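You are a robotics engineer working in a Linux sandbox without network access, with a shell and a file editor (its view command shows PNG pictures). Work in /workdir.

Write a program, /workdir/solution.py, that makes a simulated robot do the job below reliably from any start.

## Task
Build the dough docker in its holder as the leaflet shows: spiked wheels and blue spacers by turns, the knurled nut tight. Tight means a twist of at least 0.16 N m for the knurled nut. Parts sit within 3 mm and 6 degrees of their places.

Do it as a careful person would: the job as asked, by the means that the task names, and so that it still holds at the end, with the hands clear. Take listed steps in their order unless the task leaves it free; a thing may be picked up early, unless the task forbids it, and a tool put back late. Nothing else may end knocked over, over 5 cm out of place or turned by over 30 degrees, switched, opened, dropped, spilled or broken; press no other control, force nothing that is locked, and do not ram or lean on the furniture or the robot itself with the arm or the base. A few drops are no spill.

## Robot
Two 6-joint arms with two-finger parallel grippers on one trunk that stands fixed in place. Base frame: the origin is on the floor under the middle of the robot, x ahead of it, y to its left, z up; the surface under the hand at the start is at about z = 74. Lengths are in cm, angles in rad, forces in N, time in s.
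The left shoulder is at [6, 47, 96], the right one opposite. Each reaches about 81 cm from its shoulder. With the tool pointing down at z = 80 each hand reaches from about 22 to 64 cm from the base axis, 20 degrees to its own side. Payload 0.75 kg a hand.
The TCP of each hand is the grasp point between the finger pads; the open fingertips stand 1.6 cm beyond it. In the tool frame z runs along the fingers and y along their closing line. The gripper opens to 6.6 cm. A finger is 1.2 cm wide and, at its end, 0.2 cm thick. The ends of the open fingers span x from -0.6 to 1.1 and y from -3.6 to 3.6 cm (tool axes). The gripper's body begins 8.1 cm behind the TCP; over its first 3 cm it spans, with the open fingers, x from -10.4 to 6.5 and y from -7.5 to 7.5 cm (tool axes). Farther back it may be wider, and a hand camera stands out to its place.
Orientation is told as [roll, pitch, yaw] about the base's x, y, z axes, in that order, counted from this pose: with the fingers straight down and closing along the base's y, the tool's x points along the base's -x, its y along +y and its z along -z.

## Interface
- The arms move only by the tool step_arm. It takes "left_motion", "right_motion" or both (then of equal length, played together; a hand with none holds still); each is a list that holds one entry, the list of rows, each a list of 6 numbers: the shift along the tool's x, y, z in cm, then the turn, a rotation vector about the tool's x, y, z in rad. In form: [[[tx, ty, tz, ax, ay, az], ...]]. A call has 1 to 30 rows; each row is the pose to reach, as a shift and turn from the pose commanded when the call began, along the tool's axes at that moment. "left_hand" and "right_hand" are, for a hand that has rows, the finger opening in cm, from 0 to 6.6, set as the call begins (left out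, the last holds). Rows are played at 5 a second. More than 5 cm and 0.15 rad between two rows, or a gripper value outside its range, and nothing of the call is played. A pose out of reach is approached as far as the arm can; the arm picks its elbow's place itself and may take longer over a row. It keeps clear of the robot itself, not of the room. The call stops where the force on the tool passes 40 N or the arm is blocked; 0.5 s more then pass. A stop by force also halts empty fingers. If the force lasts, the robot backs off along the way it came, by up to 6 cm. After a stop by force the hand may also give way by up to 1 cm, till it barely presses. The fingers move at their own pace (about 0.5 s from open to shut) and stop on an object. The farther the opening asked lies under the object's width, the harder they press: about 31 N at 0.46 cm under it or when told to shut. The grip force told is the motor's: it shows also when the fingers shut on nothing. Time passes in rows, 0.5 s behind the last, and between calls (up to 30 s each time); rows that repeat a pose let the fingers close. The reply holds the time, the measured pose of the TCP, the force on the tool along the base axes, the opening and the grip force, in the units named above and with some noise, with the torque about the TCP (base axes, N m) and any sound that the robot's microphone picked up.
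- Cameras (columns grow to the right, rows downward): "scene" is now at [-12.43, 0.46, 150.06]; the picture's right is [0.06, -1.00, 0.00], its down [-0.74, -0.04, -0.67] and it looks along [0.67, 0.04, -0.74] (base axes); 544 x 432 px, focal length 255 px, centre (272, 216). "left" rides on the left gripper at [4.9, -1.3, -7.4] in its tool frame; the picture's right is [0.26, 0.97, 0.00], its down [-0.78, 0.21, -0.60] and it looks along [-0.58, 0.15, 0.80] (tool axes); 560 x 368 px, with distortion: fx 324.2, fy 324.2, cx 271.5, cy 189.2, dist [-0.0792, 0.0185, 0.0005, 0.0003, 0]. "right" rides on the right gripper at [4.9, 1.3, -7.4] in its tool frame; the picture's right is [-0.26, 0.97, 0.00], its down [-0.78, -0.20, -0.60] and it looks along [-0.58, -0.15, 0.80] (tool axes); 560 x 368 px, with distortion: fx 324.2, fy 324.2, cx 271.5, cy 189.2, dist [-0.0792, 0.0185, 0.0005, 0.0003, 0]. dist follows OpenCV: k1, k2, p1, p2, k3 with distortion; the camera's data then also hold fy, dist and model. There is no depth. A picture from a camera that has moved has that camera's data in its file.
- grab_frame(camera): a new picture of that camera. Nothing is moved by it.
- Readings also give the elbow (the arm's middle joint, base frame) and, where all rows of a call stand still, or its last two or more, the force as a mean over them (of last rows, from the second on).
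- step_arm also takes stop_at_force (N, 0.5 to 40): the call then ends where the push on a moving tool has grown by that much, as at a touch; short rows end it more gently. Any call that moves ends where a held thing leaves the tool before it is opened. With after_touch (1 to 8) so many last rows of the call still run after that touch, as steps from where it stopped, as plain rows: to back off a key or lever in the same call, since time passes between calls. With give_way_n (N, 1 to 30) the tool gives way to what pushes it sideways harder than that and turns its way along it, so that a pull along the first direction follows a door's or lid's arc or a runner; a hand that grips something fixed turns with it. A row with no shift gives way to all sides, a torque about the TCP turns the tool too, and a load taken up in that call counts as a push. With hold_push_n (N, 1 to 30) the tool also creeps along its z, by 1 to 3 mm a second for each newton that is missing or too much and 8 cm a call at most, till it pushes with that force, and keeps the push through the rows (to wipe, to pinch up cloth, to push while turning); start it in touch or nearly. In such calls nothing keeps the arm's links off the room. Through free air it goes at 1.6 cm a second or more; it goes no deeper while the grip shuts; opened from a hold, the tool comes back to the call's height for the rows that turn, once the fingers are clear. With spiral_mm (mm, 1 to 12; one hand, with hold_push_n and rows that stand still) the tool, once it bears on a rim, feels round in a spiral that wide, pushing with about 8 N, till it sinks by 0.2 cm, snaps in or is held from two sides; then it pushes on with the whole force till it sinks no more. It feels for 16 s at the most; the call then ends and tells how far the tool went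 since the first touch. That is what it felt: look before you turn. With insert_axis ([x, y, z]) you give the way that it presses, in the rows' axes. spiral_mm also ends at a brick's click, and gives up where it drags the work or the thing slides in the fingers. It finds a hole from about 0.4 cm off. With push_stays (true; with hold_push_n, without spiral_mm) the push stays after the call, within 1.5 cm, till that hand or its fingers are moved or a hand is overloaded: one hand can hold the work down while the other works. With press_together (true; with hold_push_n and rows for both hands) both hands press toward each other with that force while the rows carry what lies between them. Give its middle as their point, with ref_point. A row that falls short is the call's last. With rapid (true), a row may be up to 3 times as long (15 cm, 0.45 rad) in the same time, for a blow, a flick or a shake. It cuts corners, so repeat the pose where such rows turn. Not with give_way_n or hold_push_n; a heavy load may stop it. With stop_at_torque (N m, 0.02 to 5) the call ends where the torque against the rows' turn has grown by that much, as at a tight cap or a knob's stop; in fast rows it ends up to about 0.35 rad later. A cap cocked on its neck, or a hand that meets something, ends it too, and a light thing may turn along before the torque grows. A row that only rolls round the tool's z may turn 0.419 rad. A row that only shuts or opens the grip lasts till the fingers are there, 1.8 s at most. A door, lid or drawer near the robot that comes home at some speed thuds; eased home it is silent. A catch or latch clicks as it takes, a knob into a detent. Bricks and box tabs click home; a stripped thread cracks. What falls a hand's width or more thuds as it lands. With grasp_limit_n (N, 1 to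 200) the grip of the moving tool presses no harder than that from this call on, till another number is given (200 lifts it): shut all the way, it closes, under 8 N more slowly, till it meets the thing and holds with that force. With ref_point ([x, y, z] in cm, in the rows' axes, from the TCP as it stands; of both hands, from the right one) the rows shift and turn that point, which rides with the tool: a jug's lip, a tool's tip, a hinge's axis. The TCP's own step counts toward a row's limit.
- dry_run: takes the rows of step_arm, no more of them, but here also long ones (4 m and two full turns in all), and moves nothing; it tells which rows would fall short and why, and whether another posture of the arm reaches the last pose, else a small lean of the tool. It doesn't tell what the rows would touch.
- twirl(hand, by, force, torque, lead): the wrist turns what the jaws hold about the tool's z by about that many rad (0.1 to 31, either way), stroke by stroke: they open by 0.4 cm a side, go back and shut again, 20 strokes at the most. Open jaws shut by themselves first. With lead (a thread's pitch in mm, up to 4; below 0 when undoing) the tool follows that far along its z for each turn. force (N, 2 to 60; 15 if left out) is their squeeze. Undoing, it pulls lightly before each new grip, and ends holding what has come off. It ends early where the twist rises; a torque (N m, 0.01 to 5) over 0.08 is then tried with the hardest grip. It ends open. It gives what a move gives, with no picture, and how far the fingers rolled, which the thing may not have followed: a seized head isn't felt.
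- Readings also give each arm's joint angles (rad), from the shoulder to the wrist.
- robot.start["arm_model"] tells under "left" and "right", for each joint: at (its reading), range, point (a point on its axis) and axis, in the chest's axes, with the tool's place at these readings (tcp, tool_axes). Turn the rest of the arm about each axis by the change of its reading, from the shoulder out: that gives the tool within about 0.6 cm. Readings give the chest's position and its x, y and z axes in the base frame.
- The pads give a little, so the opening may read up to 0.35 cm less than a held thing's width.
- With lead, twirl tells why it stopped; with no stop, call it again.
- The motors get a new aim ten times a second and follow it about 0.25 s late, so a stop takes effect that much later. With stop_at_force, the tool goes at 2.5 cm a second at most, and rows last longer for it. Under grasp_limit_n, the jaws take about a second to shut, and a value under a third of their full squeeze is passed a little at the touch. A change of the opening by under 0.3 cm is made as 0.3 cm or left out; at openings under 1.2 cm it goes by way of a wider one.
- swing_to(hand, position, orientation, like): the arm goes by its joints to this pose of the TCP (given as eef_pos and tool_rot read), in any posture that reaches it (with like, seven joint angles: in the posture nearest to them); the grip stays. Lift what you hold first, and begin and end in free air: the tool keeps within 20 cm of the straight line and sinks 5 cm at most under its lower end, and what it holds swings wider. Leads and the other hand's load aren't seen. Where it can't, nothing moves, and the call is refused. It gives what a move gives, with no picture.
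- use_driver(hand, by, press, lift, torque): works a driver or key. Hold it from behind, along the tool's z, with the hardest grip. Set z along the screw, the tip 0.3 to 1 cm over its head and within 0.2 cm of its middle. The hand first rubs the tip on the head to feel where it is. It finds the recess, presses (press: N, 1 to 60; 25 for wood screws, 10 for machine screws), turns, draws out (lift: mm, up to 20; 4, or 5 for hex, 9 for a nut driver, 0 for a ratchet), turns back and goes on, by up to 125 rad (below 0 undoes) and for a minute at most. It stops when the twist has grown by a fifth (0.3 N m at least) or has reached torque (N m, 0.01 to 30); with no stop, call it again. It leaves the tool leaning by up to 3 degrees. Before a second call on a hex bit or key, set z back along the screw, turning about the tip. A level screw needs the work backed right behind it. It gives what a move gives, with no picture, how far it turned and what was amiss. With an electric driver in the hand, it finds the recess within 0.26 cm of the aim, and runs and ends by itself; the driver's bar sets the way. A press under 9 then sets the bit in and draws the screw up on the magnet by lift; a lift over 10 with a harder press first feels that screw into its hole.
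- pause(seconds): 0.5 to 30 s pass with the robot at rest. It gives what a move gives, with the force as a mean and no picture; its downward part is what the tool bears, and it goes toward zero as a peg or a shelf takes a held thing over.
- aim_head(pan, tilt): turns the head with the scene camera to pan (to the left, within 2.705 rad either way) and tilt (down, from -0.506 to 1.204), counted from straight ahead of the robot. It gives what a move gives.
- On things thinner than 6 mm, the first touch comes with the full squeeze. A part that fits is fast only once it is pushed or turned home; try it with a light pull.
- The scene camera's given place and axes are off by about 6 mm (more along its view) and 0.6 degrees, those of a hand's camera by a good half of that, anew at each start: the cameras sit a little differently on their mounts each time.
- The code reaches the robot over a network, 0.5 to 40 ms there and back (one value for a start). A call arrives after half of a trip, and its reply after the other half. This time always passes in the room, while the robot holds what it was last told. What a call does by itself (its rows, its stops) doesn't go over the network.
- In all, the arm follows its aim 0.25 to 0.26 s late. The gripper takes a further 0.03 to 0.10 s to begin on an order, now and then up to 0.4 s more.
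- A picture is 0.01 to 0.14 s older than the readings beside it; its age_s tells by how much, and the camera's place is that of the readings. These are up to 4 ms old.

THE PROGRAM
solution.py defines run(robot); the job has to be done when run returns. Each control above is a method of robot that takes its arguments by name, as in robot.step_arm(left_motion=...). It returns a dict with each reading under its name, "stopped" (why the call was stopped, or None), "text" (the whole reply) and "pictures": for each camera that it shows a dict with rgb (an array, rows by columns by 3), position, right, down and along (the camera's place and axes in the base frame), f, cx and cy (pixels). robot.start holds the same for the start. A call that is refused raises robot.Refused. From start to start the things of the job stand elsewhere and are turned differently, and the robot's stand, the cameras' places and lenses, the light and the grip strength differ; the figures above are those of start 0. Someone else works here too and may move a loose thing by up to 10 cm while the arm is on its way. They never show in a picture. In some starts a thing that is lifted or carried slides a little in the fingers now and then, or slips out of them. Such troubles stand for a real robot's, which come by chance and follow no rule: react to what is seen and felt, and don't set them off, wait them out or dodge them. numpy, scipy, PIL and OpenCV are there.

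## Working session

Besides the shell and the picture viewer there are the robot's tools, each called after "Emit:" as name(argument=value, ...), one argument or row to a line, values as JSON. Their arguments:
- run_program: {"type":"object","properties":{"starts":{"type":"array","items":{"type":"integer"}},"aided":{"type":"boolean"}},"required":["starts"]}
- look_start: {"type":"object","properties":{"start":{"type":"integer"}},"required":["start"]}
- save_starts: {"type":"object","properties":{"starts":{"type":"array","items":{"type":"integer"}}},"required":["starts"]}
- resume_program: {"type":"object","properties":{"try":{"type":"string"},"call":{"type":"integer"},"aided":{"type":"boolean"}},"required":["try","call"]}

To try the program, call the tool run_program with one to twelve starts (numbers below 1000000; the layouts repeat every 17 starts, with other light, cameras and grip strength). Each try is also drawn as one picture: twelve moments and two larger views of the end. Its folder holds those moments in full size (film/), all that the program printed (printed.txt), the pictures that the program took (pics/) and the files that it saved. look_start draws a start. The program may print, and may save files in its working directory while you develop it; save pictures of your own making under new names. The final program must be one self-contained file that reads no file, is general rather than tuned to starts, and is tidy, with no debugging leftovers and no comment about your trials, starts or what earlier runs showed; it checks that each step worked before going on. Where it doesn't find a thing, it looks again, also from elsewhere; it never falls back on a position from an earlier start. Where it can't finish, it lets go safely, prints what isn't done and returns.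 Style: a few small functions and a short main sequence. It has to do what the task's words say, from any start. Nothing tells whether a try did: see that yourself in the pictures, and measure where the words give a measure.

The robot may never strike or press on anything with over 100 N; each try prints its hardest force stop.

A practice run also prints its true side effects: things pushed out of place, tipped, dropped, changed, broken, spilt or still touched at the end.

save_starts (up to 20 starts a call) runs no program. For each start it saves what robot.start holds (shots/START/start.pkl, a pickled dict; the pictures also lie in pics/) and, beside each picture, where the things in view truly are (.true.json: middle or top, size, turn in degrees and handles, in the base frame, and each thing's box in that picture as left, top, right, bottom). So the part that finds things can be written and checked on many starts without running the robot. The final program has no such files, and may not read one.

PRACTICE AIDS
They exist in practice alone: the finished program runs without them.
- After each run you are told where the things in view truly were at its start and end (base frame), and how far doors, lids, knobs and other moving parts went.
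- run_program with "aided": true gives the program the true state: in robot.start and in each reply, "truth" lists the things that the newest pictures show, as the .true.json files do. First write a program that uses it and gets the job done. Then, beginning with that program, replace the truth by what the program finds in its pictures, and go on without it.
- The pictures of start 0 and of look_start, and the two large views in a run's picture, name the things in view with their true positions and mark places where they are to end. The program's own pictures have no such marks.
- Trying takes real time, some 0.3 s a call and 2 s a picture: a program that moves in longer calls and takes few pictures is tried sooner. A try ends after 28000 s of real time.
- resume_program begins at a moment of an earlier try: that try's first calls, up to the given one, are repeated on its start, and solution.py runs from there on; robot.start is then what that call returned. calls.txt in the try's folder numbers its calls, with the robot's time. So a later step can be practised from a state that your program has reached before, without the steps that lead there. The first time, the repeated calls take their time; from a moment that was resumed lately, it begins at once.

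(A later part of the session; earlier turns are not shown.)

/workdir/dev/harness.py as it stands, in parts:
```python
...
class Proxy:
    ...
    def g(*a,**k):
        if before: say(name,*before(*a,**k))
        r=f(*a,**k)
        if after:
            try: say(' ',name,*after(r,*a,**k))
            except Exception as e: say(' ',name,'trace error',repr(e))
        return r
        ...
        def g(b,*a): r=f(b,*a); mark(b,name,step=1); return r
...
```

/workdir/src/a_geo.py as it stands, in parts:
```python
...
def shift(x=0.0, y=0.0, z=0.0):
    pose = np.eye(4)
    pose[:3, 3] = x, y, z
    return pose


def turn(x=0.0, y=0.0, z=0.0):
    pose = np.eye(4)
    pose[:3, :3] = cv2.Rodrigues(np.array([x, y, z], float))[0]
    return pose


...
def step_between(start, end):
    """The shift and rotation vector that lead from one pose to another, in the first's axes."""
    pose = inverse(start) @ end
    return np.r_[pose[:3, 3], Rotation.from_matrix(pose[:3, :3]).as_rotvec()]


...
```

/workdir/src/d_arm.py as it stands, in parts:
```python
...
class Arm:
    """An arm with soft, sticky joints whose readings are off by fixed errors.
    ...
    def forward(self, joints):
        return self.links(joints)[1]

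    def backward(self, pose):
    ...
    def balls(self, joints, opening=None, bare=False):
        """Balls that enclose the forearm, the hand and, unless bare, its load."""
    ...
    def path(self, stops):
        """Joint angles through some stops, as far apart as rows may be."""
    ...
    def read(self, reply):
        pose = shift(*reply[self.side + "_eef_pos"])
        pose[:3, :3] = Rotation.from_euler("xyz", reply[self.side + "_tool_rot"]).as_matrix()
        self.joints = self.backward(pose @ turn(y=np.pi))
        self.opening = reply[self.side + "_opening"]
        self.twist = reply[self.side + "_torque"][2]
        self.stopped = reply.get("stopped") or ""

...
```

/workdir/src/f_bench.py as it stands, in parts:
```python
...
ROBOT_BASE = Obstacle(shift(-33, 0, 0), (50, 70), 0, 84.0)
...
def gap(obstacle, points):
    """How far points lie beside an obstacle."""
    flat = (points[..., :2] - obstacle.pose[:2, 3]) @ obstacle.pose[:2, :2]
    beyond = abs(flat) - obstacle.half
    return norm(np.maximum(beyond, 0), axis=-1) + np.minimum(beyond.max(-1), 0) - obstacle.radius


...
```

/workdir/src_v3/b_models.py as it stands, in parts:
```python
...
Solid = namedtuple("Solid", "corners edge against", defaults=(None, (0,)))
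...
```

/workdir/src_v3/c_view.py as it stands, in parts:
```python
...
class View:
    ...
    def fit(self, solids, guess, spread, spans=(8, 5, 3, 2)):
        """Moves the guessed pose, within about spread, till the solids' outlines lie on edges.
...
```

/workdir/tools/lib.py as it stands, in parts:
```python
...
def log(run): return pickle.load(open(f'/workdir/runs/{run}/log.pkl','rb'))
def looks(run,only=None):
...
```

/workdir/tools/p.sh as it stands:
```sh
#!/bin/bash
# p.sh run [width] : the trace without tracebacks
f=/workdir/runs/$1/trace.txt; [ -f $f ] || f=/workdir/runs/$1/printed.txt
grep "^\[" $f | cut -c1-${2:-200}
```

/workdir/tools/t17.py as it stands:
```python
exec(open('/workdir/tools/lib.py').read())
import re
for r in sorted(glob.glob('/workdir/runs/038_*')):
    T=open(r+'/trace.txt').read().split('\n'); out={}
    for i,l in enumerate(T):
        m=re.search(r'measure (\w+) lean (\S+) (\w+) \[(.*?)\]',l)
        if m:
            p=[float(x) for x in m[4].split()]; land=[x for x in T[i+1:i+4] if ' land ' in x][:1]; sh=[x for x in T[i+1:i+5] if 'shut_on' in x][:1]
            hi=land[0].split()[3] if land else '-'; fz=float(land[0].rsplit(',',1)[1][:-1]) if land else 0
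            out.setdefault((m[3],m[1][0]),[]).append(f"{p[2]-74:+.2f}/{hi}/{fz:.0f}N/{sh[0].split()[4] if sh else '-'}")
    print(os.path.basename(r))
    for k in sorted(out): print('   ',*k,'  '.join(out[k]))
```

```bash
cd /workdir; sed -i "s#open(r+'/trace.txt')#open(r+('/trace.txt' if os.path.exists(r+'/trace.txt') else '/printed.txt'))#; s#038_\*#'+sys.argv[1]+'_*#" tools/t17.py; python3 tools/t17.py 038
```

```text
038_start0
    frame r +0.23/-0.16/3N/2.41
    nut l +0.13/-0.06/2N/2.59  +0.03/0.09/0N/2.59
    spacer l -0.21/0.0/4N/1.89  -0.30/0.07/5N/1.85  -0.26/0.1/2N/1.89  -0.20/0.01/2N/1.85
    wheel l -0.28/-0.04/1N/5.33  -0.16/-0.1/5N/5.33  -0.19/-0.08/5N/5.37  -0.26/-0.05/3N/5.33  -0.24/-0.06/2N/5.33
038_start10
    frame r -0.02/-0.01/1N/2.44
    nut r +0.17/-0.02/1N/2.53  +0.15/0.0/1N/2.53
    spacer r -0.04/0.03/3N/1.87  -0.08/0.07/7N/1.89  -0.23/0.09/6N/1.78  -0.18/0.01/6N/1.87  -0.26/0.08/4N/1.85  -0.09/0.01/3N/1.8
    wheel l -0.05/0.1/0N/5.32  +0.02/-0.01/3N/5.32  +0.00/-0.01/1N/5.37  +0.05/0.1/2N/5.37  -0.03/0.06/1N/5.37  +0.04/0.06/2N/5.32
038_start12
    frame r -0.17/0.03/1N/2.45
    nut r +0.16/0.05/1N/2.6  +0.15/0.02/1N/2.54
    spacer l -0.01/0.01/1N/1.89  -0.20/0.06/5N/1.77  -0.31/-/0N/-
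    spacer r -0.18/-0.06/2N/1.89  -0.57/0.41/18N/1.89
    wheel l -0.13/-0.07/1N/5.33  -0.17/-0.06/2N/5.33  -0.19/-0.0/1N/5.33  -0.14/0.02/2N/5.36  -0.13/0.13/2N/5.36  -0.22/0.05/2N/5.33
038_start13
    frame r +0.29/0.03/2N/2.52
    spacer l -0.09/-0.01/2N/1.89  -0.61/-/0N/-  -0.49/0.29/16N/2.18
    spacer r -0.01/0.04/4N/1.84  -0.13/0.22/1N/1.77
    wheel l -0.12/-0.03/3N/5.34  -0.13/-0.01/1N/5.29  -0.03/-0.06/3N/5.34  -0.06/-0.01/2N/5.34  -0.06/0.07/0N/5.34  +0.00/-0.06/1N/5.34
038_start14
    frame r -0.22/-0.02/8N/2.48
    nut r +0.12/0.0/1N/2.57
    spacer l -0.25/0.14/1N/1.81  -0.29/-0.02/0N/1.89
    spacer r -0.27/0.05/3N/1.76  -0.65/0.49/18N/1.86
    wheel l -0.21/-0.06/1N/5.32  -0.29/-0.02/2N/5.32  -0.37/-0.01/2N/5.37  -0.38/0.1/2N/5.35  -0.63/0.03/2N/5.35  -0.43/-0.08/2N/5.37  -0.43/0.09/1N/5.32
038_start15
    frame r +0.04/-0.05/2N/2.41
    spacer l -0.42/0.3/11N/1.88  -0.06/-0.06/2N/1.87
    spacer r -0.26/-0.02/1N/1.87  -0.41/0.29/18N/1.88
    wheel l +0.07/0.06/2N/5.28  +0.18/-0.05/1N/5.36  +0.10/0.02/0N/5.36  +0.07/0.11/1N/5.33  +0.07/0.11/2N/5.33
038_start3
    frame r +0.02/-0.05/1N/2.45
    nut r +0.05/-0.01/1N/2.59
    spacer l -0.01/-0.07/1N/1.78  -0.03/-0.0/0N/1.89  -0.37/0.17/6N/1.78
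    spacer r -0.12/-0.01/8N/1.85
    wheel l -0.04/0.09/0N/5.35  -0.10/-0.06/2N/5.39  -0.07/0.0/1N/5.35  -0.12/0.09/1N/5.35  -0.12/0.06/2N/5.35  -0.11/0.06/1N/5.35  -0.11/-0.07/1N/5.39
038_start4
    frame r +0.13/-0.0/1N/2.51
    nut l +0.04/-0.05/1N/2.54  +0.05/-0.08/1N/2.54
    spacer l -0.18/-0.03/4N/1.85  -0.16/-0.0/1N/1.78  -0.30/0.1/3N/1.85  -0.08/0.02/2N/1.88
    spacer r -0.13/0.08/2N/1.85  -0.20/0.07/4N/1.88
    wheel l -0.23/0.05/1N/5.35  -0.24/-0.05/5N/5.35  -0.16/0.14/1N/fingers  -0.20/-0.05/1N/5.35  -0.19/0.13/1N/5.35  -0.17/0.08/1N/5.35
038_start5
    frame r -0.16/0.11/9N/2.52
    nut l +0.13/-0.09/1N/2.54
    spacer l -0.40/0.06/1N/1.87  -0.11/-0.06/1N/1.87  -0.21/-0.03/1N/1.87  -0.24/0.05/1N/1.87
    wheel l -0.14/0.05/2N/5.33  -0.01/-0.02/1N/5.38  -0.15/0.0/1N/5.35  -0.02/0.07/1N/5.35  -0.14/0.01/2N/5.35  -0.10/-0.01/1N/5.38
038_start6
    frame r +0.05/0.14/1N/2.5
    nut r +0.22/-0.04/0N/2.52
    spacer l -0.19/-0.05/2N/1.81  -0.16/0.02/2N/1.84  -0.19/0.03/2N/1.86  -0.15/-0.03/2N/1.77
    spacer r +0.00/0.09/4N/1.88  +0.01/0.11/4N/1.78  -0.16/0.09/2N/1.88
    wheel l -0.22/0.05/1N/5.35  -0.20/0.07/1N/5.33  -0.25/0.07/1N/5.35  -0.21/0.05/1N/5.33  -0.22/-0.03/4N/5.35
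038_start8
    frame r +0.55/0.03/1N/2.51
    nut r +0.38/-0.08/1N/2.54
    spacer l -0.16/0.15/14N/1.83  -0.07/0.04/1N/1.89  -0.06/0.0/2N/1.77
    spacer r +0.32/0.02/3N/1.77
    wheel l -0.07/-0.06/4N/5.33  -0.11/0.0/0N/5.27  -0.09/-0.03/1N/5.36  -0.17/0.0/4N/5.33  -0.30/0.07/1N/5.36  -0.21/-0.02/3N/5.36  -0.10/0.08/1N/5.33
038_start9
    frame r +1.03/-0.01/1N/2.51  +0.22/0.14/8N/2.39
```

```bash
cd /workdir; cat > tools/t18.py <<'E'
exec(open('/workdir/tools/lib.py').read())
def rd(q,side):
    p=shift(*q[side+'_eef_pos']); p[:3,:3]=Rotation.from_euler('xyz',q[side+'_tool_rot']).as_matrix(); return p@turn(y=np.pi)
rows=[]
for r in sorted(glob.glob('/workdir/runs/03[2-9]_*')):
    r=os.path.basename(r)
    for e in log(r):
        if e[0]=='call' and e[2]=='step_arm':
            q=e[4]; side='left' if 'left_motion' in e[3] else 'right'
            A=Arm.__new__(Arm); A.shoulder=np.array([6,47 if side=='left' else -47,96.]); A.errors=np.zeros(12); A.held=None; A.opening=q[side+'_opening']
            j=A.backward(rd(q,side)); B=A.balls(j)
            bes=gap(ROBOT_BASE,B[:,:3]); ab=B[:,2]-84; g=np.hypot(np.maximum(bes,0),np.maximum(ab,0))-B[:,3]
            rows.append((g.min(),r,e[1],side,'BODY' if "robot's body" in q['text'] else '',g.argmin(),B[g.argmin()],A.forward(j)[:3,3],A.forward(j)[:3,2],A.forward(j)[:3,0]))
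rows.sort(key=lambda x:x[0])
for x in rows[:22]: print(round(x[0],2),*x[1:])
print()
for x in rows[22:]:
    if x[4]: print(round(x[0],2),*x[1:])
E
python3 tools/t18.py
```

```text
0.06 038_start5 212 left  6 [20.88 -3.7  85.75  4.2 ] [34.09  2.7  79.97] [ 0.45  0.18 -0.87] [0.77 0.42 0.49]
0.07 038_start5 214 left  6 [21.26 -3.25 84.32  4.2 ] [34.64  2.73 78.48] [ 0.46  0.17 -0.87] [0.78 0.39 0.48]
0.24 038_start5 215 left  6 [21.44 -2.79 83.21  4.2 ] [34.81  3.09 77.26] [ 0.45  0.17 -0.88] [0.79 0.38 0.48]
0.31 038_start5 174 left  3 [19.46  8.21 84.5   2.2 ] [21.17  7.44 74.83] [-0.31 -0.2  -0.93] [-0.84 -0.39  0.37]
0.33 038_start13 297 right  0 [19.63  0.94 84.73  2.4 ] [24.65  3.77 75.69] [ 0.01  0.04 -1.  ] [ 0.45 -0.89 -0.03]
0.33 038_start13 298 right BODY 0 [19.63  0.95 84.73  2.4 ] [24.65  3.78 75.69] [ 0.01  0.04 -1.  ] [ 0.45 -0.89 -0.03]
0.33 038_start5 173 left  3 [19.48  8.22 84.52  2.2 ] [21.2   7.44 74.85] [-0.31 -0.2  -0.93] [-0.84 -0.39  0.37]
0.38 038_start13 299 right  0 [19.67  1.03 84.77  2.4 ] [24.69  3.9  75.74] [ 0.01  0.04 -1.  ] [ 0.45 -0.89 -0.03]
0.48 035_start1 382 right  3 [18.8   3.17 85.99  2.2 ] [25.83  4.47 79.21] [ 0.29  0.07 -0.95] [-0.89 -0.34 -0.3 ]
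0.6 038_start13 293 right  12 [19.9   1.32 83.9   2.3 ] [24.23  3.71 79.87] [ 0.03  0.03 -1.  ] [ 0.48 -0.88 -0.01]
0.72 038_start5 216 left  6 [21.92 -2.39 81.76  4.2 ] [35.25  3.46 75.69] [ 0.44  0.17 -0.88] [0.8  0.38 0.47]
0.73 038_start5 217 left  6 [21.93 -2.4  81.75  4.2 ] [35.26  3.45 75.68] [ 0.44  0.17 -0.88] [0.8  0.38 0.47]
0.75 038_start3 134 left  6 [21.51  3.48 86.04  4.2 ] [34.25 -3.   79.36] [ 0.39 -0.2  -0.9 ] [ 0.8  -0.41  0.43]
0.79 038_start13 212 left  12 [20.09 14.86 83.97  2.3 ] [22.56 10.51 80.01] [-0.29 -0.31 -0.9 ] [-0.56 -0.71  0.43]
0.8 038_start13 216 left BODY 0 [20.17 15.8  84.41  2.4 ] [21.29  9.46 75.84] [-0.32 -0.29 -0.9 ] [-0.59 -0.68  0.43]
0.8 038_start13 215 left  12 [20.1  13.04 80.06  2.3 ] [21.28  9.55 76.1 ] [-0.32 -0.29 -0.9 ] [-0.59 -0.68  0.43]
0.81 038_start13 217 left BODY 0 [20.18 15.79 84.41  2.4 ] [21.3   9.45 75.84] [-0.32 -0.29 -0.9 ] [-0.59 -0.68  0.43]
0.82 038_start13 218 left  0 [20.19 15.74 84.4   2.4 ] [21.31  9.4  75.83] [-0.32 -0.29 -0.9 ] [-0.59 -0.68  0.43]
0.9 038_start13 175 left  1 [20.3   7.21 83.46  2.4 ] [25.89 11.72 75.5 ] [ 0.01  0.44 -0.9 ] [-0.1   0.89  0.43]
0.92 038_start13 174 left  1 [20.32  7.15 83.58  2.4 ] [25.9  11.65 75.61] [ 0.01  0.44 -0.9 ] [-0.1   0.89  0.43]
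0.96 038_start13 296 right  0 [19.72  0.9  85.97  2.4 ] [24.7   3.59 76.87] [ 0.    0.03 -1.  ] [ 0.43 -0.9  -0.03]
0.96 035_start1 384 right  3 [19.94  3.66 85.15  2.2 ] [27.01  5.03 78.42] [ 0.29  0.09 -0.95] [-0.89 -0.33 -0.31]

1.17 035_start1 605 left BODY 17 [20.47 16.83 82.4   2.3 ] [21.75 12.13 78.28] [ 0.01 -0.02 -1.  ] [0.97 0.26 0.  ]
1.18 035_start1 607 left BODY 17 [20.48 16.81 82.4   2.3 ] [21.76 12.1  78.29] [ 0.01 -0.02 -1.  ] [0.97 0.26 0.  ]
1.18 035_start1 606 left BODY 17 [20.48 16.81 82.41  2.3 ] [21.76 12.11 78.29] [ 0.01 -0.02 -1.  ] [0.97 0.26 0.  ]
1.5 038_start13 214 left BODY 12 [20.8  13.69 82.06  2.3 ] [22.05 10.2  78.13] [-0.31 -0.3  -0.9 ] [-0.58 -0.69  0.43]
```

```bash
cd /workdir; cat > tools/t19.py <<'E'
exec(open('/workdir/tools/lib.py').read())
r=sys.argv[1]; ns=[int(x) for x in sys.argv[2].split(',')]
for e in log(r):
    if e[0]=='fit' and e[9]=='learn_from_holder' and e[1] in ns:
        v=looks(r,[e[1]])[e[1]]; f=v.fit([Solid(*s) for s in e[5]],e[6],[3]*3+[.1]*3,(4,3,2))
        print(e[1],round(e[8],2),step_between(np.eye(4),e[7]),np.sqrt(np.diag(f.covariance))*(1,1,1,57,57,57),[ (t['centre'],t['yaw']) for t in v.truth if 'holder' in t['name']], e[7][:3,2])
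E
python3 tools/t19.py 038_start8 $(seq -s, 1 200); tools/p.sh 038_start8 | grep -E "calibrate|pull"; echo;  python3 tools/t19.py 038_start14 $(seq -s, 1 300); tools/p.sh 038_start14 | grep -E "calibrate|pull"
```

```text
10 0.74 [43.54 -8.99 73.7   0.07  0.03 -1.66] [0.02 0.02 0.08 0.17 0.31 0.12] [([42.4, -10.3, 79.4], -93.0)] [-0.03 -0.06  1.  ]
13 0.78 [ 42.18 -11.29  73.71  -0.01  -0.01  -1.65] [0.04 0.01 0.11 0.2  0.25 0.09] [([42.4, -10.3, 79.4], -93.0)] [-0.    0.01  1.  ]
15 0.77 [ 42.92 -10.9   72.77   0.03   0.    -1.64] [0.02 0.02 0.2  0.37 0.52 0.1 ] [([42.4, -10.3, 79.4], -93.0)] [-0.02 -0.02  1.  ]
18 0.86 [42.23 -9.67 73.91 -0.    0.01 -1.61] [0.02 0.02 0.08 0.19 0.18 0.12] [([42.4, -10.3, 79.4], -93.0)] [ 0.01 -0.    1.  ]
20 0.76 [ 43.49 -10.46  73.78   0.11  -0.05  -1.64] [0.02 0.01 0.07 0.56 0.27 0.09] [([42.4, -10.3, 79.4], -93.0)] [-0.1  -0.04  0.99]
23 0.81 [ 43.1  -10.4   73.26   0.06  -0.04  -1.63] [0.04 0.02 0.16 0.68 0.42 0.09] [([42.4, -10.3, 79.4], -93.0)] [-0.06 -0.01  1.  ]
29 0.86 [ 43.45 -10.76  74.     0.05   0.01  -1.64] [0.02 0.01 0.07 0.52 0.33 0.09] [([42.4, -10.3, 79.4], -93.0)] [-0.02 -0.04  1.  ]
71 0.77 [42.94 -6.56 73.96  0.1  -0.05 -1.58] [0.02 0.01 0.08 0.57 0.37 0.12] [([42.2, -5.8, 79.4], -90.0)] [-0.1  -0.03  0.99]
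73 0.87 [43.05 -6.52 73.68  0.02  0.01 -1.58] [0.03 0.01 0.07 0.21 0.26 0.09] [([42.2, -5.8, 79.4], -90.0)] [-0.01 -0.02  1.  ]
88 0.71 [40.94  0.2  74.13 -0.01 -0.   -1.6 ] [0.02 0.02 0.07 0.19 0.28 0.16] [([40.5, 1.0, 79.4], -91.0)] [0.   0.01 1.  ]
183 0.93 [41.08  0.17 72.99  0.02 -0.03 -1.6 ] [0.08 0.01 0.22 0.17 0.35 0.1 ] [([40.5, 1.0, 79.4], -91.0)] [-0.03  0.    1.  ]
185 0.79 [41.37 -0.58 73.53  0.01  0.02 -1.59] [0.07 0.05 0.09 0.21 0.25 0.14] [([40.5, 1.0, 79.4], -91.0)] [ 0.01 -0.02  1.  ]
[15 29s]   calibrate left [ 42.57 -10.92] -93.9 true ([42.4, -10.3, 79.4], -93.0, 0)
[29 67s]   calibrate right [ 43.08 -11.2 ] -94.1 true ([42.4, -10.3, 79.4], -93.0, 0)
[29 67s]   plan_pull [-2. 10.  0.] [('wheel', array([45.28, 10.13])), ('wheel', array([36.51, 14.56]))]
[42 96s]   plan_pull [-2. 10.  0.] [('wheel', array([45.3 ,  9.96]))]
[56 121s]   plan_pull [-2. 10.  0.] []
[56 121s] pull [-1.  5.  0.] [ 43.08 -11.2 ] -94.1 true ([42.4, -10.3, 79.4], -93.0, 0)
[73 160s]   calibrate right [42.52 -6.5 ] -90.7 true ([42.2, -5.8, 79.4], -90.0, 0)
[73 160s]   pull [42.52 -6.5 ] -90.7 true ([42.2, -5.8, 79.4], -90.0, 0)
[73 160s]   plan_pull [-2.  6.  0.] []
[73 160s] pull [-2.  6.  0.] [42.52 -6.5 ] -90.7 true ([42.2, -5.8, 79.4], -90.0, 0)
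[88 196s]   calibrate left [40.99  0.33] -91.5 true ([40.5, 1.0, 79.4], -91.0, 0)
[88 196s]   pull [40.99  0.33] -91.5 true ([40.5, 1.0, 79.4], -91.0, 0)
[185 354s]   calibrate left [41.48 -1.04] -91.2 true ([40.5, 1.0, 79.4], -91.0, 0)
[292 499s]   calibrate right [41.07 -0.35] -91.9 true ([40.5, 1.0, 79.4], -91.0, 0)
[345 586s]   calibrate right [40.97 -0.06] -92.4 true ([40.5, 1.0, 79.4], -91.0, 0)
[376 640s]   calibrate left [41.19  0.22] -91.9 true ([40.5, 1.0, 79.4], -91.0, 0)

8 0.76 [45.47 -7.53 73.49 -0.    0.04  1.88] [0.04 0.06 0.09 0.25 0.19 0.19] [([43.4, -9.5, 79.4], 105.0)] [0.02 0.03 1.  ]
10 0.99 [43.27 -7.82 73.6   0.06 -0.    1.84] [0.02 0.01 0.06 0.48 0.3  0.08] [([43.4, -9.5, 79.4], 105.0)] [ 0.04 -0.03  1.  ]
13 0.99 [45.45 -9.58 74.39 -0.03 -0.01  1.82] [0.02 0.01 0.05 0.53 0.32 0.07] [([43.4, -9.5, 79.4], 105.0)] [-0.02  0.01  1.  ]
16 0.99 [42.65 -8.63 73.46  0.04 -0.02  1.83] [0.02 0.01 0.05 0.14 0.18 0.09] [([43.4, -9.5, 79.4], 105.0)] [ 0.02 -0.03  1.  ]
19 0.99 [ 42.97 -10.01  74.38   0.02   0.     1.81] [0.04 0.01 0.14 0.52 0.32 0.08] [([43.4, -9.5, 79.4], 105.0)] [ 0.02 -0.01  1.  ]
21 0.98 [ 44.02 -10.21  73.98   0.    -0.01   1.8 ] [0.02 0.01 0.07 0.58 0.42 0.08] [([43.4, -9.5, 79.4], 105.0)] [-0.   -0.01  1.  ]
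58 0.99 [42.32 -3.78 74.01 -0.   -0.    1.83] [0.01 0.02 0.05 0.15 0.16 0.09] [([41.6, -3.1, 79.4], 106.0)] [-0. -0.  1.]
72 0.95 [40.12  3.5  74.    0.01 -0.    1.83] [0.03 0.02 0.07 0.17 0.25 0.13] [([39.4, 4.3, 79.4], 107.0)] [ 0.01 -0.01  1.  ]
86 0.85 [36.97 11.38 73.82  0.04 -0.03  1.76] [0.04 0.03 0.07 0.22 0.37 0.22] [([36.0, 11.8, 79.4], 101.0)] [ 0.01 -0.04  1.  ]
139 0.88 [37.01 11.25 74.03 -0.   -0.01  1.74] [0.02 0.02 0.05 0.1  0.1  0.1 ] [([36.0, 11.8, 79.4], 101.0)] [-0.01 -0.    1.  ]
198 0.83 [36.97 11.09 74.08  0.   -0.01  1.74] [0.07 0.05 0.17 0.18 0.23 0.12] [([36.0, 11.8, 79.4], 101.0)] [-0.01 -0.01  1.  ]
295 0.82 [37.01 11.08 73.81  0.01 -0.02  1.74] [0.07 0.05 0.17 0.2  0.29 0.12] [([36.0, 11.8, 79.4], 101.0)] [-0.01 -0.02  1.  ]
[13 28s]   calibrate left [45.36 -9.04] 104.6 true ([43.4, -9.5, 79.4], 105.0, 0)
[21 51s]   calibrate right [ 43.9  -10.24] 103.3 true ([43.4, -9.5, 79.4], 105.0, 0)
[21 51s]   plan_pull [-6. 22.  0.] [('wheel', array([29.75, 13.05])), ('wheel', array([39.55, 12.13]))]
[34 76s]   plan_pull [-6. 22.  0.] [('wheel', array([37.78, 10.78]))]
[45 95s]   plan_pull [-6. 22.  0.] []
[45 95s] pull [-2.    7.33  0.  ] [ 43.9  -10.24] 103.3 true ([43.4, -9.5, 79.4], 105.0, 0)
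[58 119s]   calibrate right [42.29 -3.83] 104.9 true ([41.6, -3.1, 79.4], 106.0, 0)
[58 119s]   pull [42.29 -3.83] 104.9 true ([41.6, -3.1, 79.4], 106.0, 0)
[58 119s]   plan_pull [-4. 16.  0.] []
[58 119s] pull [-2.  8.  0.] [42.29 -3.83] 104.9 true ([41.6, -3.1, 79.4], 106.0, 0)
[72 148s]   calibrate right [40.23  3.48] 105.1 true ([39.4, 4.3, 79.4], 107.0, 0)
[72 148s]   pull [40.23  3.48] 105.1 true ([39.4, 4.3, 79.4], 107.0, 0)
[72 148s]   plan_pull [-4.  8.  0.] []
[72 148s] pull [-4.  8.  0.] [40.23  3.48] 105.1 true ([39.4, 4.3, 79.4], 107.0, 0)
[86 180s]   calibrate right [37.03 11.12] 100.0 true ([36.0, 11.8, 79.4], 101.0, 0)
[86 180s]   pull [37.03 11.12] 100.0 true ([36.0, 11.8, 79.4], 101.0, 0)
[139 266s]   calibrate right [36.97 11.14] 99.7 true ([36.0, 11.8, 79.4], 101.0, 0)
[198 364s]   calibrate right [36.96 11.05] 99.6 true ([36.0, 11.8, 79.4], 101.0, 0)
[295 511s]   calibrate right [36.97 10.99] 99.7 true ([36.0, 11.8, 79.4], 101.0, 0)
[325 561s]   calibrate right [36.98 10.99] 99.7 true ([36.0, 11.8, 79.4], 101.0, 0)
```

```bash
cd /workdir && wc -l src/* && cat src/a_geo.py src/b_models.py src/c_view.py
```

```text
   87 src/a_geo.py
   96 src/b_models.py
  128 src/c_view.py
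  204 src/d_arm.py
   69 src/e_maps.py
  292 src/f_bench.py
   92 src/g_survey.py
  117 src/h_pick.py
  104 src/i_holder.py
   59 src/j_tip.py
  130 src/k_frame.py
   70 src/l_thread.py
   93 src/m_nut.py
   54 src/n_main.py
 1595 total
"""Builds the dough docker in its holder: the frame, wheels and spacers by turns, the nut.

Lengths are in cm, angles in rad, and a pose is a 4 x 4 matrix in the base frame.
"""
from collections import Counter, namedtuple
from contextlib import suppress
from itertools import product

import cv2
import numpy as np
from scipy.spatial.transform import Rotation

TABLE = 74.0


class Unfinished(Exception):
    """A step could not be done."""


# ---------------------------------------------------------------- poses and shapes

def shift(x=0.0, y=0.0, z=0.0):
    pose = np.eye(4)
    pose[:3, 3] = x, y, z
    return pose


def turn(x=0.0, y=0.0, z=0.0):
    pose = np.eye(4)
    pose[:3, :3] = cv2.Rodrigues(np.array([x, y, z], float))[0]
    return pose


def moved(step):
    """The pose of a shift and a rotation vector, given as six numbers."""
    return shift(*step[:3]) @ turn(*step[3:6])


def step_between(start, end):
    """The shift and rotation vector that lead from one pose to another, in the first's axes."""
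    pose = inverse(start) @ end
    return np.r_[pose[:3, 3], Rotation.from_matrix(pose[:3, :3]).as_rotvec()]


def apply(pose, points):
    return np.asarray(points, float) @ pose[:3, :3].T + pose[:3, 3]


def lifted(pose, height):
    return shift(z=height) @ pose


def heading(pose):
    return np.arctan2(pose[1, 0], pose[0, 0])


def upright(point, yaw=0.0):
    return shift(*point) @ turn(z=yaw)


def tool(point, yaw, lean=0.0):
    """A tool pose with a level closing line; the fingers lean toward the camera's side, yaw."""
    return upright(point, yaw) @ turn(y=-lean) @ turn(x=np.pi)


def line(start, end, pitch=1.5):
    """The poses on the straight way from start to end."""
    step = step_between(start, end)
    count = int(max(norm(step[:3]) / pitch, norm(step[3:]) / 0.1)) + 1
    return [start @ moved(step * k / count) for k in range(1, count + 1)]


def ring(radius, z, count=32):
    angles = np.arange(count) * 2 * np.pi / count
    return np.c_[radius * np.cos(angles), radius * np.sin(angles), np.full(count, z)]


def lathed(*profile, count=32):
    """The corners of a round body about z, from (radius, z) pairs."""
    return np.vstack([ring(radius, z, count) for radius, z in profile])


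def block(xs, ys, zs):
    return np.array([(x, y, z) for x in xs for y in ys for z in zs], float)


inverse, norm = np.linalg.inv, np.linalg.norm


# ---------------------------------------------------------------- the things

# A solid is convex. Its edge lists the changes of (light, green, blue) of which one is met on
# leaving it, each scaled to 1; against numbers the solids behind that edge, 0 for none.
Solid = namedtuple("Solid", "corners edge against", defaults=(None, (0,)))
# A kind of thing: its solids, its patches of colour from above, the turns in which it is sought,
# its radius and thickness if it is round, and the frame's own pose if it is a lying frame.
Kind = namedtuple("Kind", "name solids patches turns radius thickness lying", defaults=(0, 0, None))
# Something that stands in a hand's way: a rectangle grown by a radius, up to a height.
Obstacle = namedtuple("Obstacle", "pose half radius top")


class Thing:
    def __init__(self, kind, pose):
        self.kind, self.pose = kind, pose


def placed(pose, solids):
    return [solid._replace(corners=apply(pose, solid.corners)) for solid in solids]


TO_GREEN, TO_LIGHT, TO_DARK, FROM_BLUE = [(0, 25, 0)], [(5, 0, 0)], [(-5, 0, 0)], [(0, 0, -5)]
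TO_ANY = TO_GREEN + TO_LIGHT + TO_DARK
DARK, STEEL, CREAM, BLUE, WOOD = range(5)
ALONG_X = turn(y=np.pi / 2)

SOCKET, RING_TOP, RING_RADIUS = shift(-7.5, 0, 0), 2.6, 1.8
PLATE = block((-12.5, 12.5), (-5, 5), (0.2, 0.95))
HOLDER = Kind("holder", [
    Solid(PLATE, TO_GREEN),
    Solid(apply(SOCKET, ring(RING_RADIUS, RING_TOP)), TO_DARK, (0, 1)),
    Solid(apply(SOCKET, ring(0.845, RING_TOP)), TO_LIGHT, (2,)),
    Solid(block((6, 8.44), (-2.19, 2.19), (1, 10.7)), TO_GREEN),
], {DARK: [PLATE]}, np.radians(range(0, 180, 3)))

# The frame's origin is its threaded tip; z runs up the axle and x along the handle.
FOOT, COLLAR, THREAD, WIRE_X, HANDLE_Z = -16.0, -12.6, -1.4, 5.0, -7.12
SEAT = SOCKET @ shift(z=17.2)


def frame_solids(edge, girth=1.0):
    """The steel rods, which seem thinner where their sides mirror the table, then the handle."""
    handle = shift(z=HANDLE_Z) @ ALONG_X
    rods = [(np.eye(4), 0.8, FOOT + 0.05, -14.6), (shift(z=-13.62) @ ALONG_X, 0.37, 1, WIRE_X - 0.9),
            (np.eye(4), 1.1, -14.6, COLLAR - 0.08), (shift(WIRE_X), 0.37, -12.7, HANDLE_Z - 0.9),
            (handle, 0.37, WIRE_X + 0.9, 8), (np.eye(4), 0.5, COLLAR, THREAD), (np.eye(4), 0.39, THREAD, -0.05)]
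    return ([Solid(apply(pose, lathed((radius * girth, start), (radius * girth, end))), edge)
             for pose, radius, start, end in rods]
            + [Solid(apply(handle, lathed((0.9, 8.03), (1.31, 9.3), (1.31, 18.6), (0.9, 19.2))), [(0, 0, 3)])])


def lying_frame(side):
    """The frame lying on one side or the other, about its middle."""
    lying = shift(-8, -8 * side, 1.48) @ turn(x=side * (np.pi / 2 - 0.025))
    solids = [solid._replace(edge=TO_GREEN) for solid in placed(lying, frame_solids(None, 0.85))]
    patches = {STEEL: [solid.corners for solid in solids[:-1]], WOOD: [solids[-1].corners]}
    return Kind("frame", solids, patches, np.radians(range(0, 360, 4)), lying=lying)


FRAME, LYING_FRAMES = Kind("frame", frame_solids(TO_ANY), {}, []), [lying_frame(1), lying_frame(-1)]
PINCH = shift(z=-2.3)  # where fingers hold the axle, and about which point it is seen from above
FRAME_FROM_ABOVE = placed(inverse(PINCH), [
    *frame_solids(None)[3:5], frame_solids(None)[1], Solid(ring(1.1, COLLAR), TO_DARK + TO_GREEN),
    *frame_solids(None)[5:], Solid(ring(0.29, 0), TO_LIGHT + TO_GREEN, (0, 6))])
FRAME_BALLS = np.array([(0, 0, z, 1.2) for z in range(-15, 0, 3)] + [(4.5, 0, -13, 1.2)]
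                       + [(x, 0, HANDLE_Z, 1.7) for x in range(6, 20, 3)])

SPIKES = [apply(shift(z=0.7) @ turn(z=k * np.pi / 6) @ ALONG_X, lathed((0.28, 1.8), (0.135, 2.78), count=8))
          for k in range(12)]
WHEEL = Kind("wheel", [Solid(spike, TO_GREEN + TO_DARK) for spike in SPIKES] + [
    Solid(lathed((1.8, 0.35), (1.8, 1.05)), TO_GREEN + TO_DARK),
    Solid(ring(0.54, 1.4), TO_LIGHT + TO_DARK, (13,)),
], {CREAM: SPIKES + [ring(1.8, 0)]}, np.radians(range(0, 30, 6)), 2.8, 1.4)
SPACER = Kind("spacer", [
    Solid(lathed((1.0, 0), (1.0, 1.0)), FROM_BLUE),
    Solid(ring(0.55, 1.0), TO_LIGHT + TO_DARK, (1,)),
], {BLUE: [ring(1.0, 0)]}, [0.0], 1.0, 1.0)
NUT = Kind("nut", [
    Solid(ring(1.3, 1.5), TO_GREEN + TO_DARK),
    Solid(ring(0.415, 1.5), TO_LIGHT + TO_DARK, (1,)),
], {STEEL: [ring(1.3, 0)]}, [0.0], 1.35, 1.5)
STACK = [WHEEL, SPACER] * 4 + [WHEEL]
ORDER = [FRAME, *STACK, NUT]

TIP = block((-0.2, 0.8), (0, 0.17), (1.65,))
KNUCKLE = np.array([(-1.47, 0.35, -2), (1.6, 0.35, -2), (-1.47, 1.78, -2), (1.5, 1.78, -2)])


def finger_solids(opening):
    """The ends of the two fingers, then the rest of them, in the tool's axes."""
    middle = (TIP.mean(0) + 3 * KNUCKLE) / 4 + (TIP[[0, 2, 1, 3]] - TIP.mean(0)) / 4
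    pieces = [(np.r_[TIP, middle], TO_LIGHT), (np.r_[middle, block((-3.2, 2.6), (0.5, 3.6), (-5.5,))], None)]
    return [Solid((corners + (0, opening / 2, 0)) * (1, side, 1), edge)
            for corners, edge in pieces for side in (1, -1)]


# ---------------------------------------------------------------- pictures

Fit = namedtuple("Fit", "pose support covariance")


def sample(image, pixels):
    pixels = pixels.astype(np.float32)
    return cv2.remap(image, pixels[..., 0], pixels[..., 1], cv2.INTER_LINEAR)


def best_of(fits):
    return max(fits, key=lambda fit: fit.support, default=Fit(None, 0.0, None))


def camera_pose(picture):
    pose = shift(*picture["position"])
    axes = np.c_[picture["right"], picture["down"], picture["along"]]
    pose[:3, :3] = Rotation.from_matrix(axes).as_matrix()
    return pose


class View:
    """A picture, its camera's pose, and the pixels that are hidden by known things."""

    def __init__(self, picture, pose):
        self.picture, self.pose = picture, pose
        self.rgb = cv2.GaussianBlur(picture["rgb"].astype(np.float32), (0, 0), 0.7)
        red, green, blue = cv2.split(np.log(cv2.GaussianBlur(self.rgb, (0, 0), 0.7) + 6))
        self.colour = np.dstack([(red + green + blue) / 3, green - (red + blue) / 2, blue - red])
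        self.hidden = np.ones(red.shape, np.uint8)
        self.hidden[3:-3, 3:-3] = 0

    def project(self, points):
        local = apply(inverse(self.pose), points)
        flat = np.clip(local[..., :2] / np.maximum(local[..., 2:], 0.5), -2, 2)
        k1, k2 = self.picture.get("dist", (0, 0))[:2]
        square = (flat ** 2).sum(-1, keepdims=True)
        flat = flat * (1 + k1 * square + k2 * square ** 2)
        return flat * self.picture["f"] + (self.picture["cx"], self.picture["cy"])

    def outline(self, corners):
        """Points along the outline of a convex body, their pixels and the outward normals."""
        local = apply(inverse(self.pose), corners)
        flat = local[:, :2] / np.maximum(local[:, 2:], 0.5) * self.picture["f"]
        hull = cv2.convexHull(flat.astype(np.float32), returnPoints=False)[:, 0]
        hull = np.r_[hull, hull[0]]
        along = np.r_[0, np.cumsum(norm(np.diff(flat[hull], axis=0), axis=1))]
        stops = np.linspace(0, along[-1], int(np.clip(along[-1] / 3, 12, 250)), endpoint=False)
        points, ahead = (np.array([np.interp(stops + extra, along, column)
                                   for column in corners[hull].T]).T for extra in (0.3, 0.4))
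        pixels = self.project(points)
        tangents = self.project(ahead) - pixels
        return points, pixels, tangents[:, ::-1] * (1, -1) / (norm(tangents, axis=1)[:, None] + 1e-9)

    def hide(self, solids, pose, margin=4):
        for solid in solids:
            pixels = self.outline(apply(pose, solid.corners))[1].astype(np.int32)
            cv2.fillPoly(self.hidden, [pixels], 1)
            cv2.polylines(self.hidden, [pixels], True, 1, 2 * margin + 1)

    def edges(self, solids, pose, span):
        """Seeks each solid's outline within span pixels of where the pose puts it.

        Gives the points sought, the pixels found, the normals, and which were found.
        """
        outlines = [self.outline(apply(pose, solid.corners)) for solid in solids]
        labels = np.zeros_like(self.hidden)
        for number, (_, pixels, _) in enumerate(outlines, 1):
            cv2.fillPoly(labels, [np.round(pixels).astype(np.int32)], number)
        labels[self.hidden > 0] = 255
        offsets = np.arange(-span - 2, span + 2.1, 0.5)
        results = []
        for number, (solid, (points, pixels, normals)) in enumerate(zip(solids, outlines), 1):
            outside, inside = (labels[tuple(np.clip(np.round(pixels + side * normals).astype(int)[:, ::-1],
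                                                    0, np.array(labels.shape) - 1).T)] for side in (2.5, -2))
            keep = np.isin(outside, solid.against) & (inside <= number)
            if solid.edge is None or not keep.any():
                continue
            probes = pixels[keep, None] + offsets[:, None] * normals[keep, None]
            rgb, colour = sample(self.rgb, probes), sample(self.colour, probes)
            slope = norm(rgb[:, 6:-2] - rgb[:, 2:-6], axis=2)
            change = (colour[:, 8:] - colour[:, :-8]) @ np.transpose(solid.edge)
            match = np.clip(change.max(2), 0, 1) * (sample(self.hidden, probes)[:, 4:-4] == 0)
            peak = (slope[:, 1:-1] >= slope[:, :-2]) & (slope[:, 1:-1] > slope[:, 2:])
            score = peak * (match * np.sqrt(slope) * np.exp(-(offsets[4:-4] / span) ** 2))[:, 1:-1]
            rows, best = np.arange(len(score)), score.argmax(1) + 1
            before, at, after = (slope[rows, best + k] for k in (-1, 0, 1))
            found = offsets[best + 4] + np.clip((after - before) / (8 * at - 4 * before - 4 * after + 1e-6), -0.5, 0.5)
            results.append((points[keep], pixels[keep] + found[:, None] * normals[keep], normals[keep],
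                            (match[rows, best] > 0.5) & (score.max(1) > 0)))
        return [np.concatenate(part) for part in zip(*results)]

    def fit(self, solids, guess, spread, spans=(8, 5, 3, 2)):
        """Moves the guessed pose, within about spread, till the solids' outlines lie on edges.

        The support is the share of the visible outline that then has an edge within a pixel.
        A seventh unknown takes up the blur, which puts all edges a little out or in.
        """
        state, stiffness = np.zeros(7), np.diag(1 / np.r_[spread, 0.4] ** 2)
        for span in spans:
            pose = guess @ moved(state)
            found = self.edges(solids, pose, span)
            if not found or found[3].sum() < 10:
                return Fit(guess, 0.0, None)
            points, pixels, normals, good = found
            points = apply(inverse(pose), points)

            def misses(state):
                projected = self.project(apply(guess @ moved(state), points))
                return ((projected - pixels) * normals).sum(1) + state[6]

            for scale in (span / 2, span / 3, span / 4):
                miss = misses(state)
                slopes = np.array([misses(state + 1e-5 * unit) - miss for unit in np.eye(7)]) / 1e-5
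                weighted = slopes * good / (1 + (miss / scale) ** 2) ** 2
                covariance = inverse(weighted @ slopes.T + stiffness)
                state = state - covariance @ (weighted @ miss + stiffness @ state)
        return Fit(guess @ moved(state), np.mean(good & (abs(misses(state)) < 1)), covariance[:6, :6])

    def seek(self, solids, guess, spread, reach, spans=(12, 8, 5, 3, 2)):
        """As fit, but unless that is plainly right, also from starts up to reach across the picture."""
        fits, steps = [self.fit(solids, guess, spread, spans)], np.linspace(-reach, reach, 5)
        if fits[0].support < 0.8:
            starts = block(steps, steps, [0]) @ self.pose[:3, :3].T
            fits += [self.fit(solids, shift(*start) @ guess, spread, spans) for start in starts]
        return best_of(fits)
```

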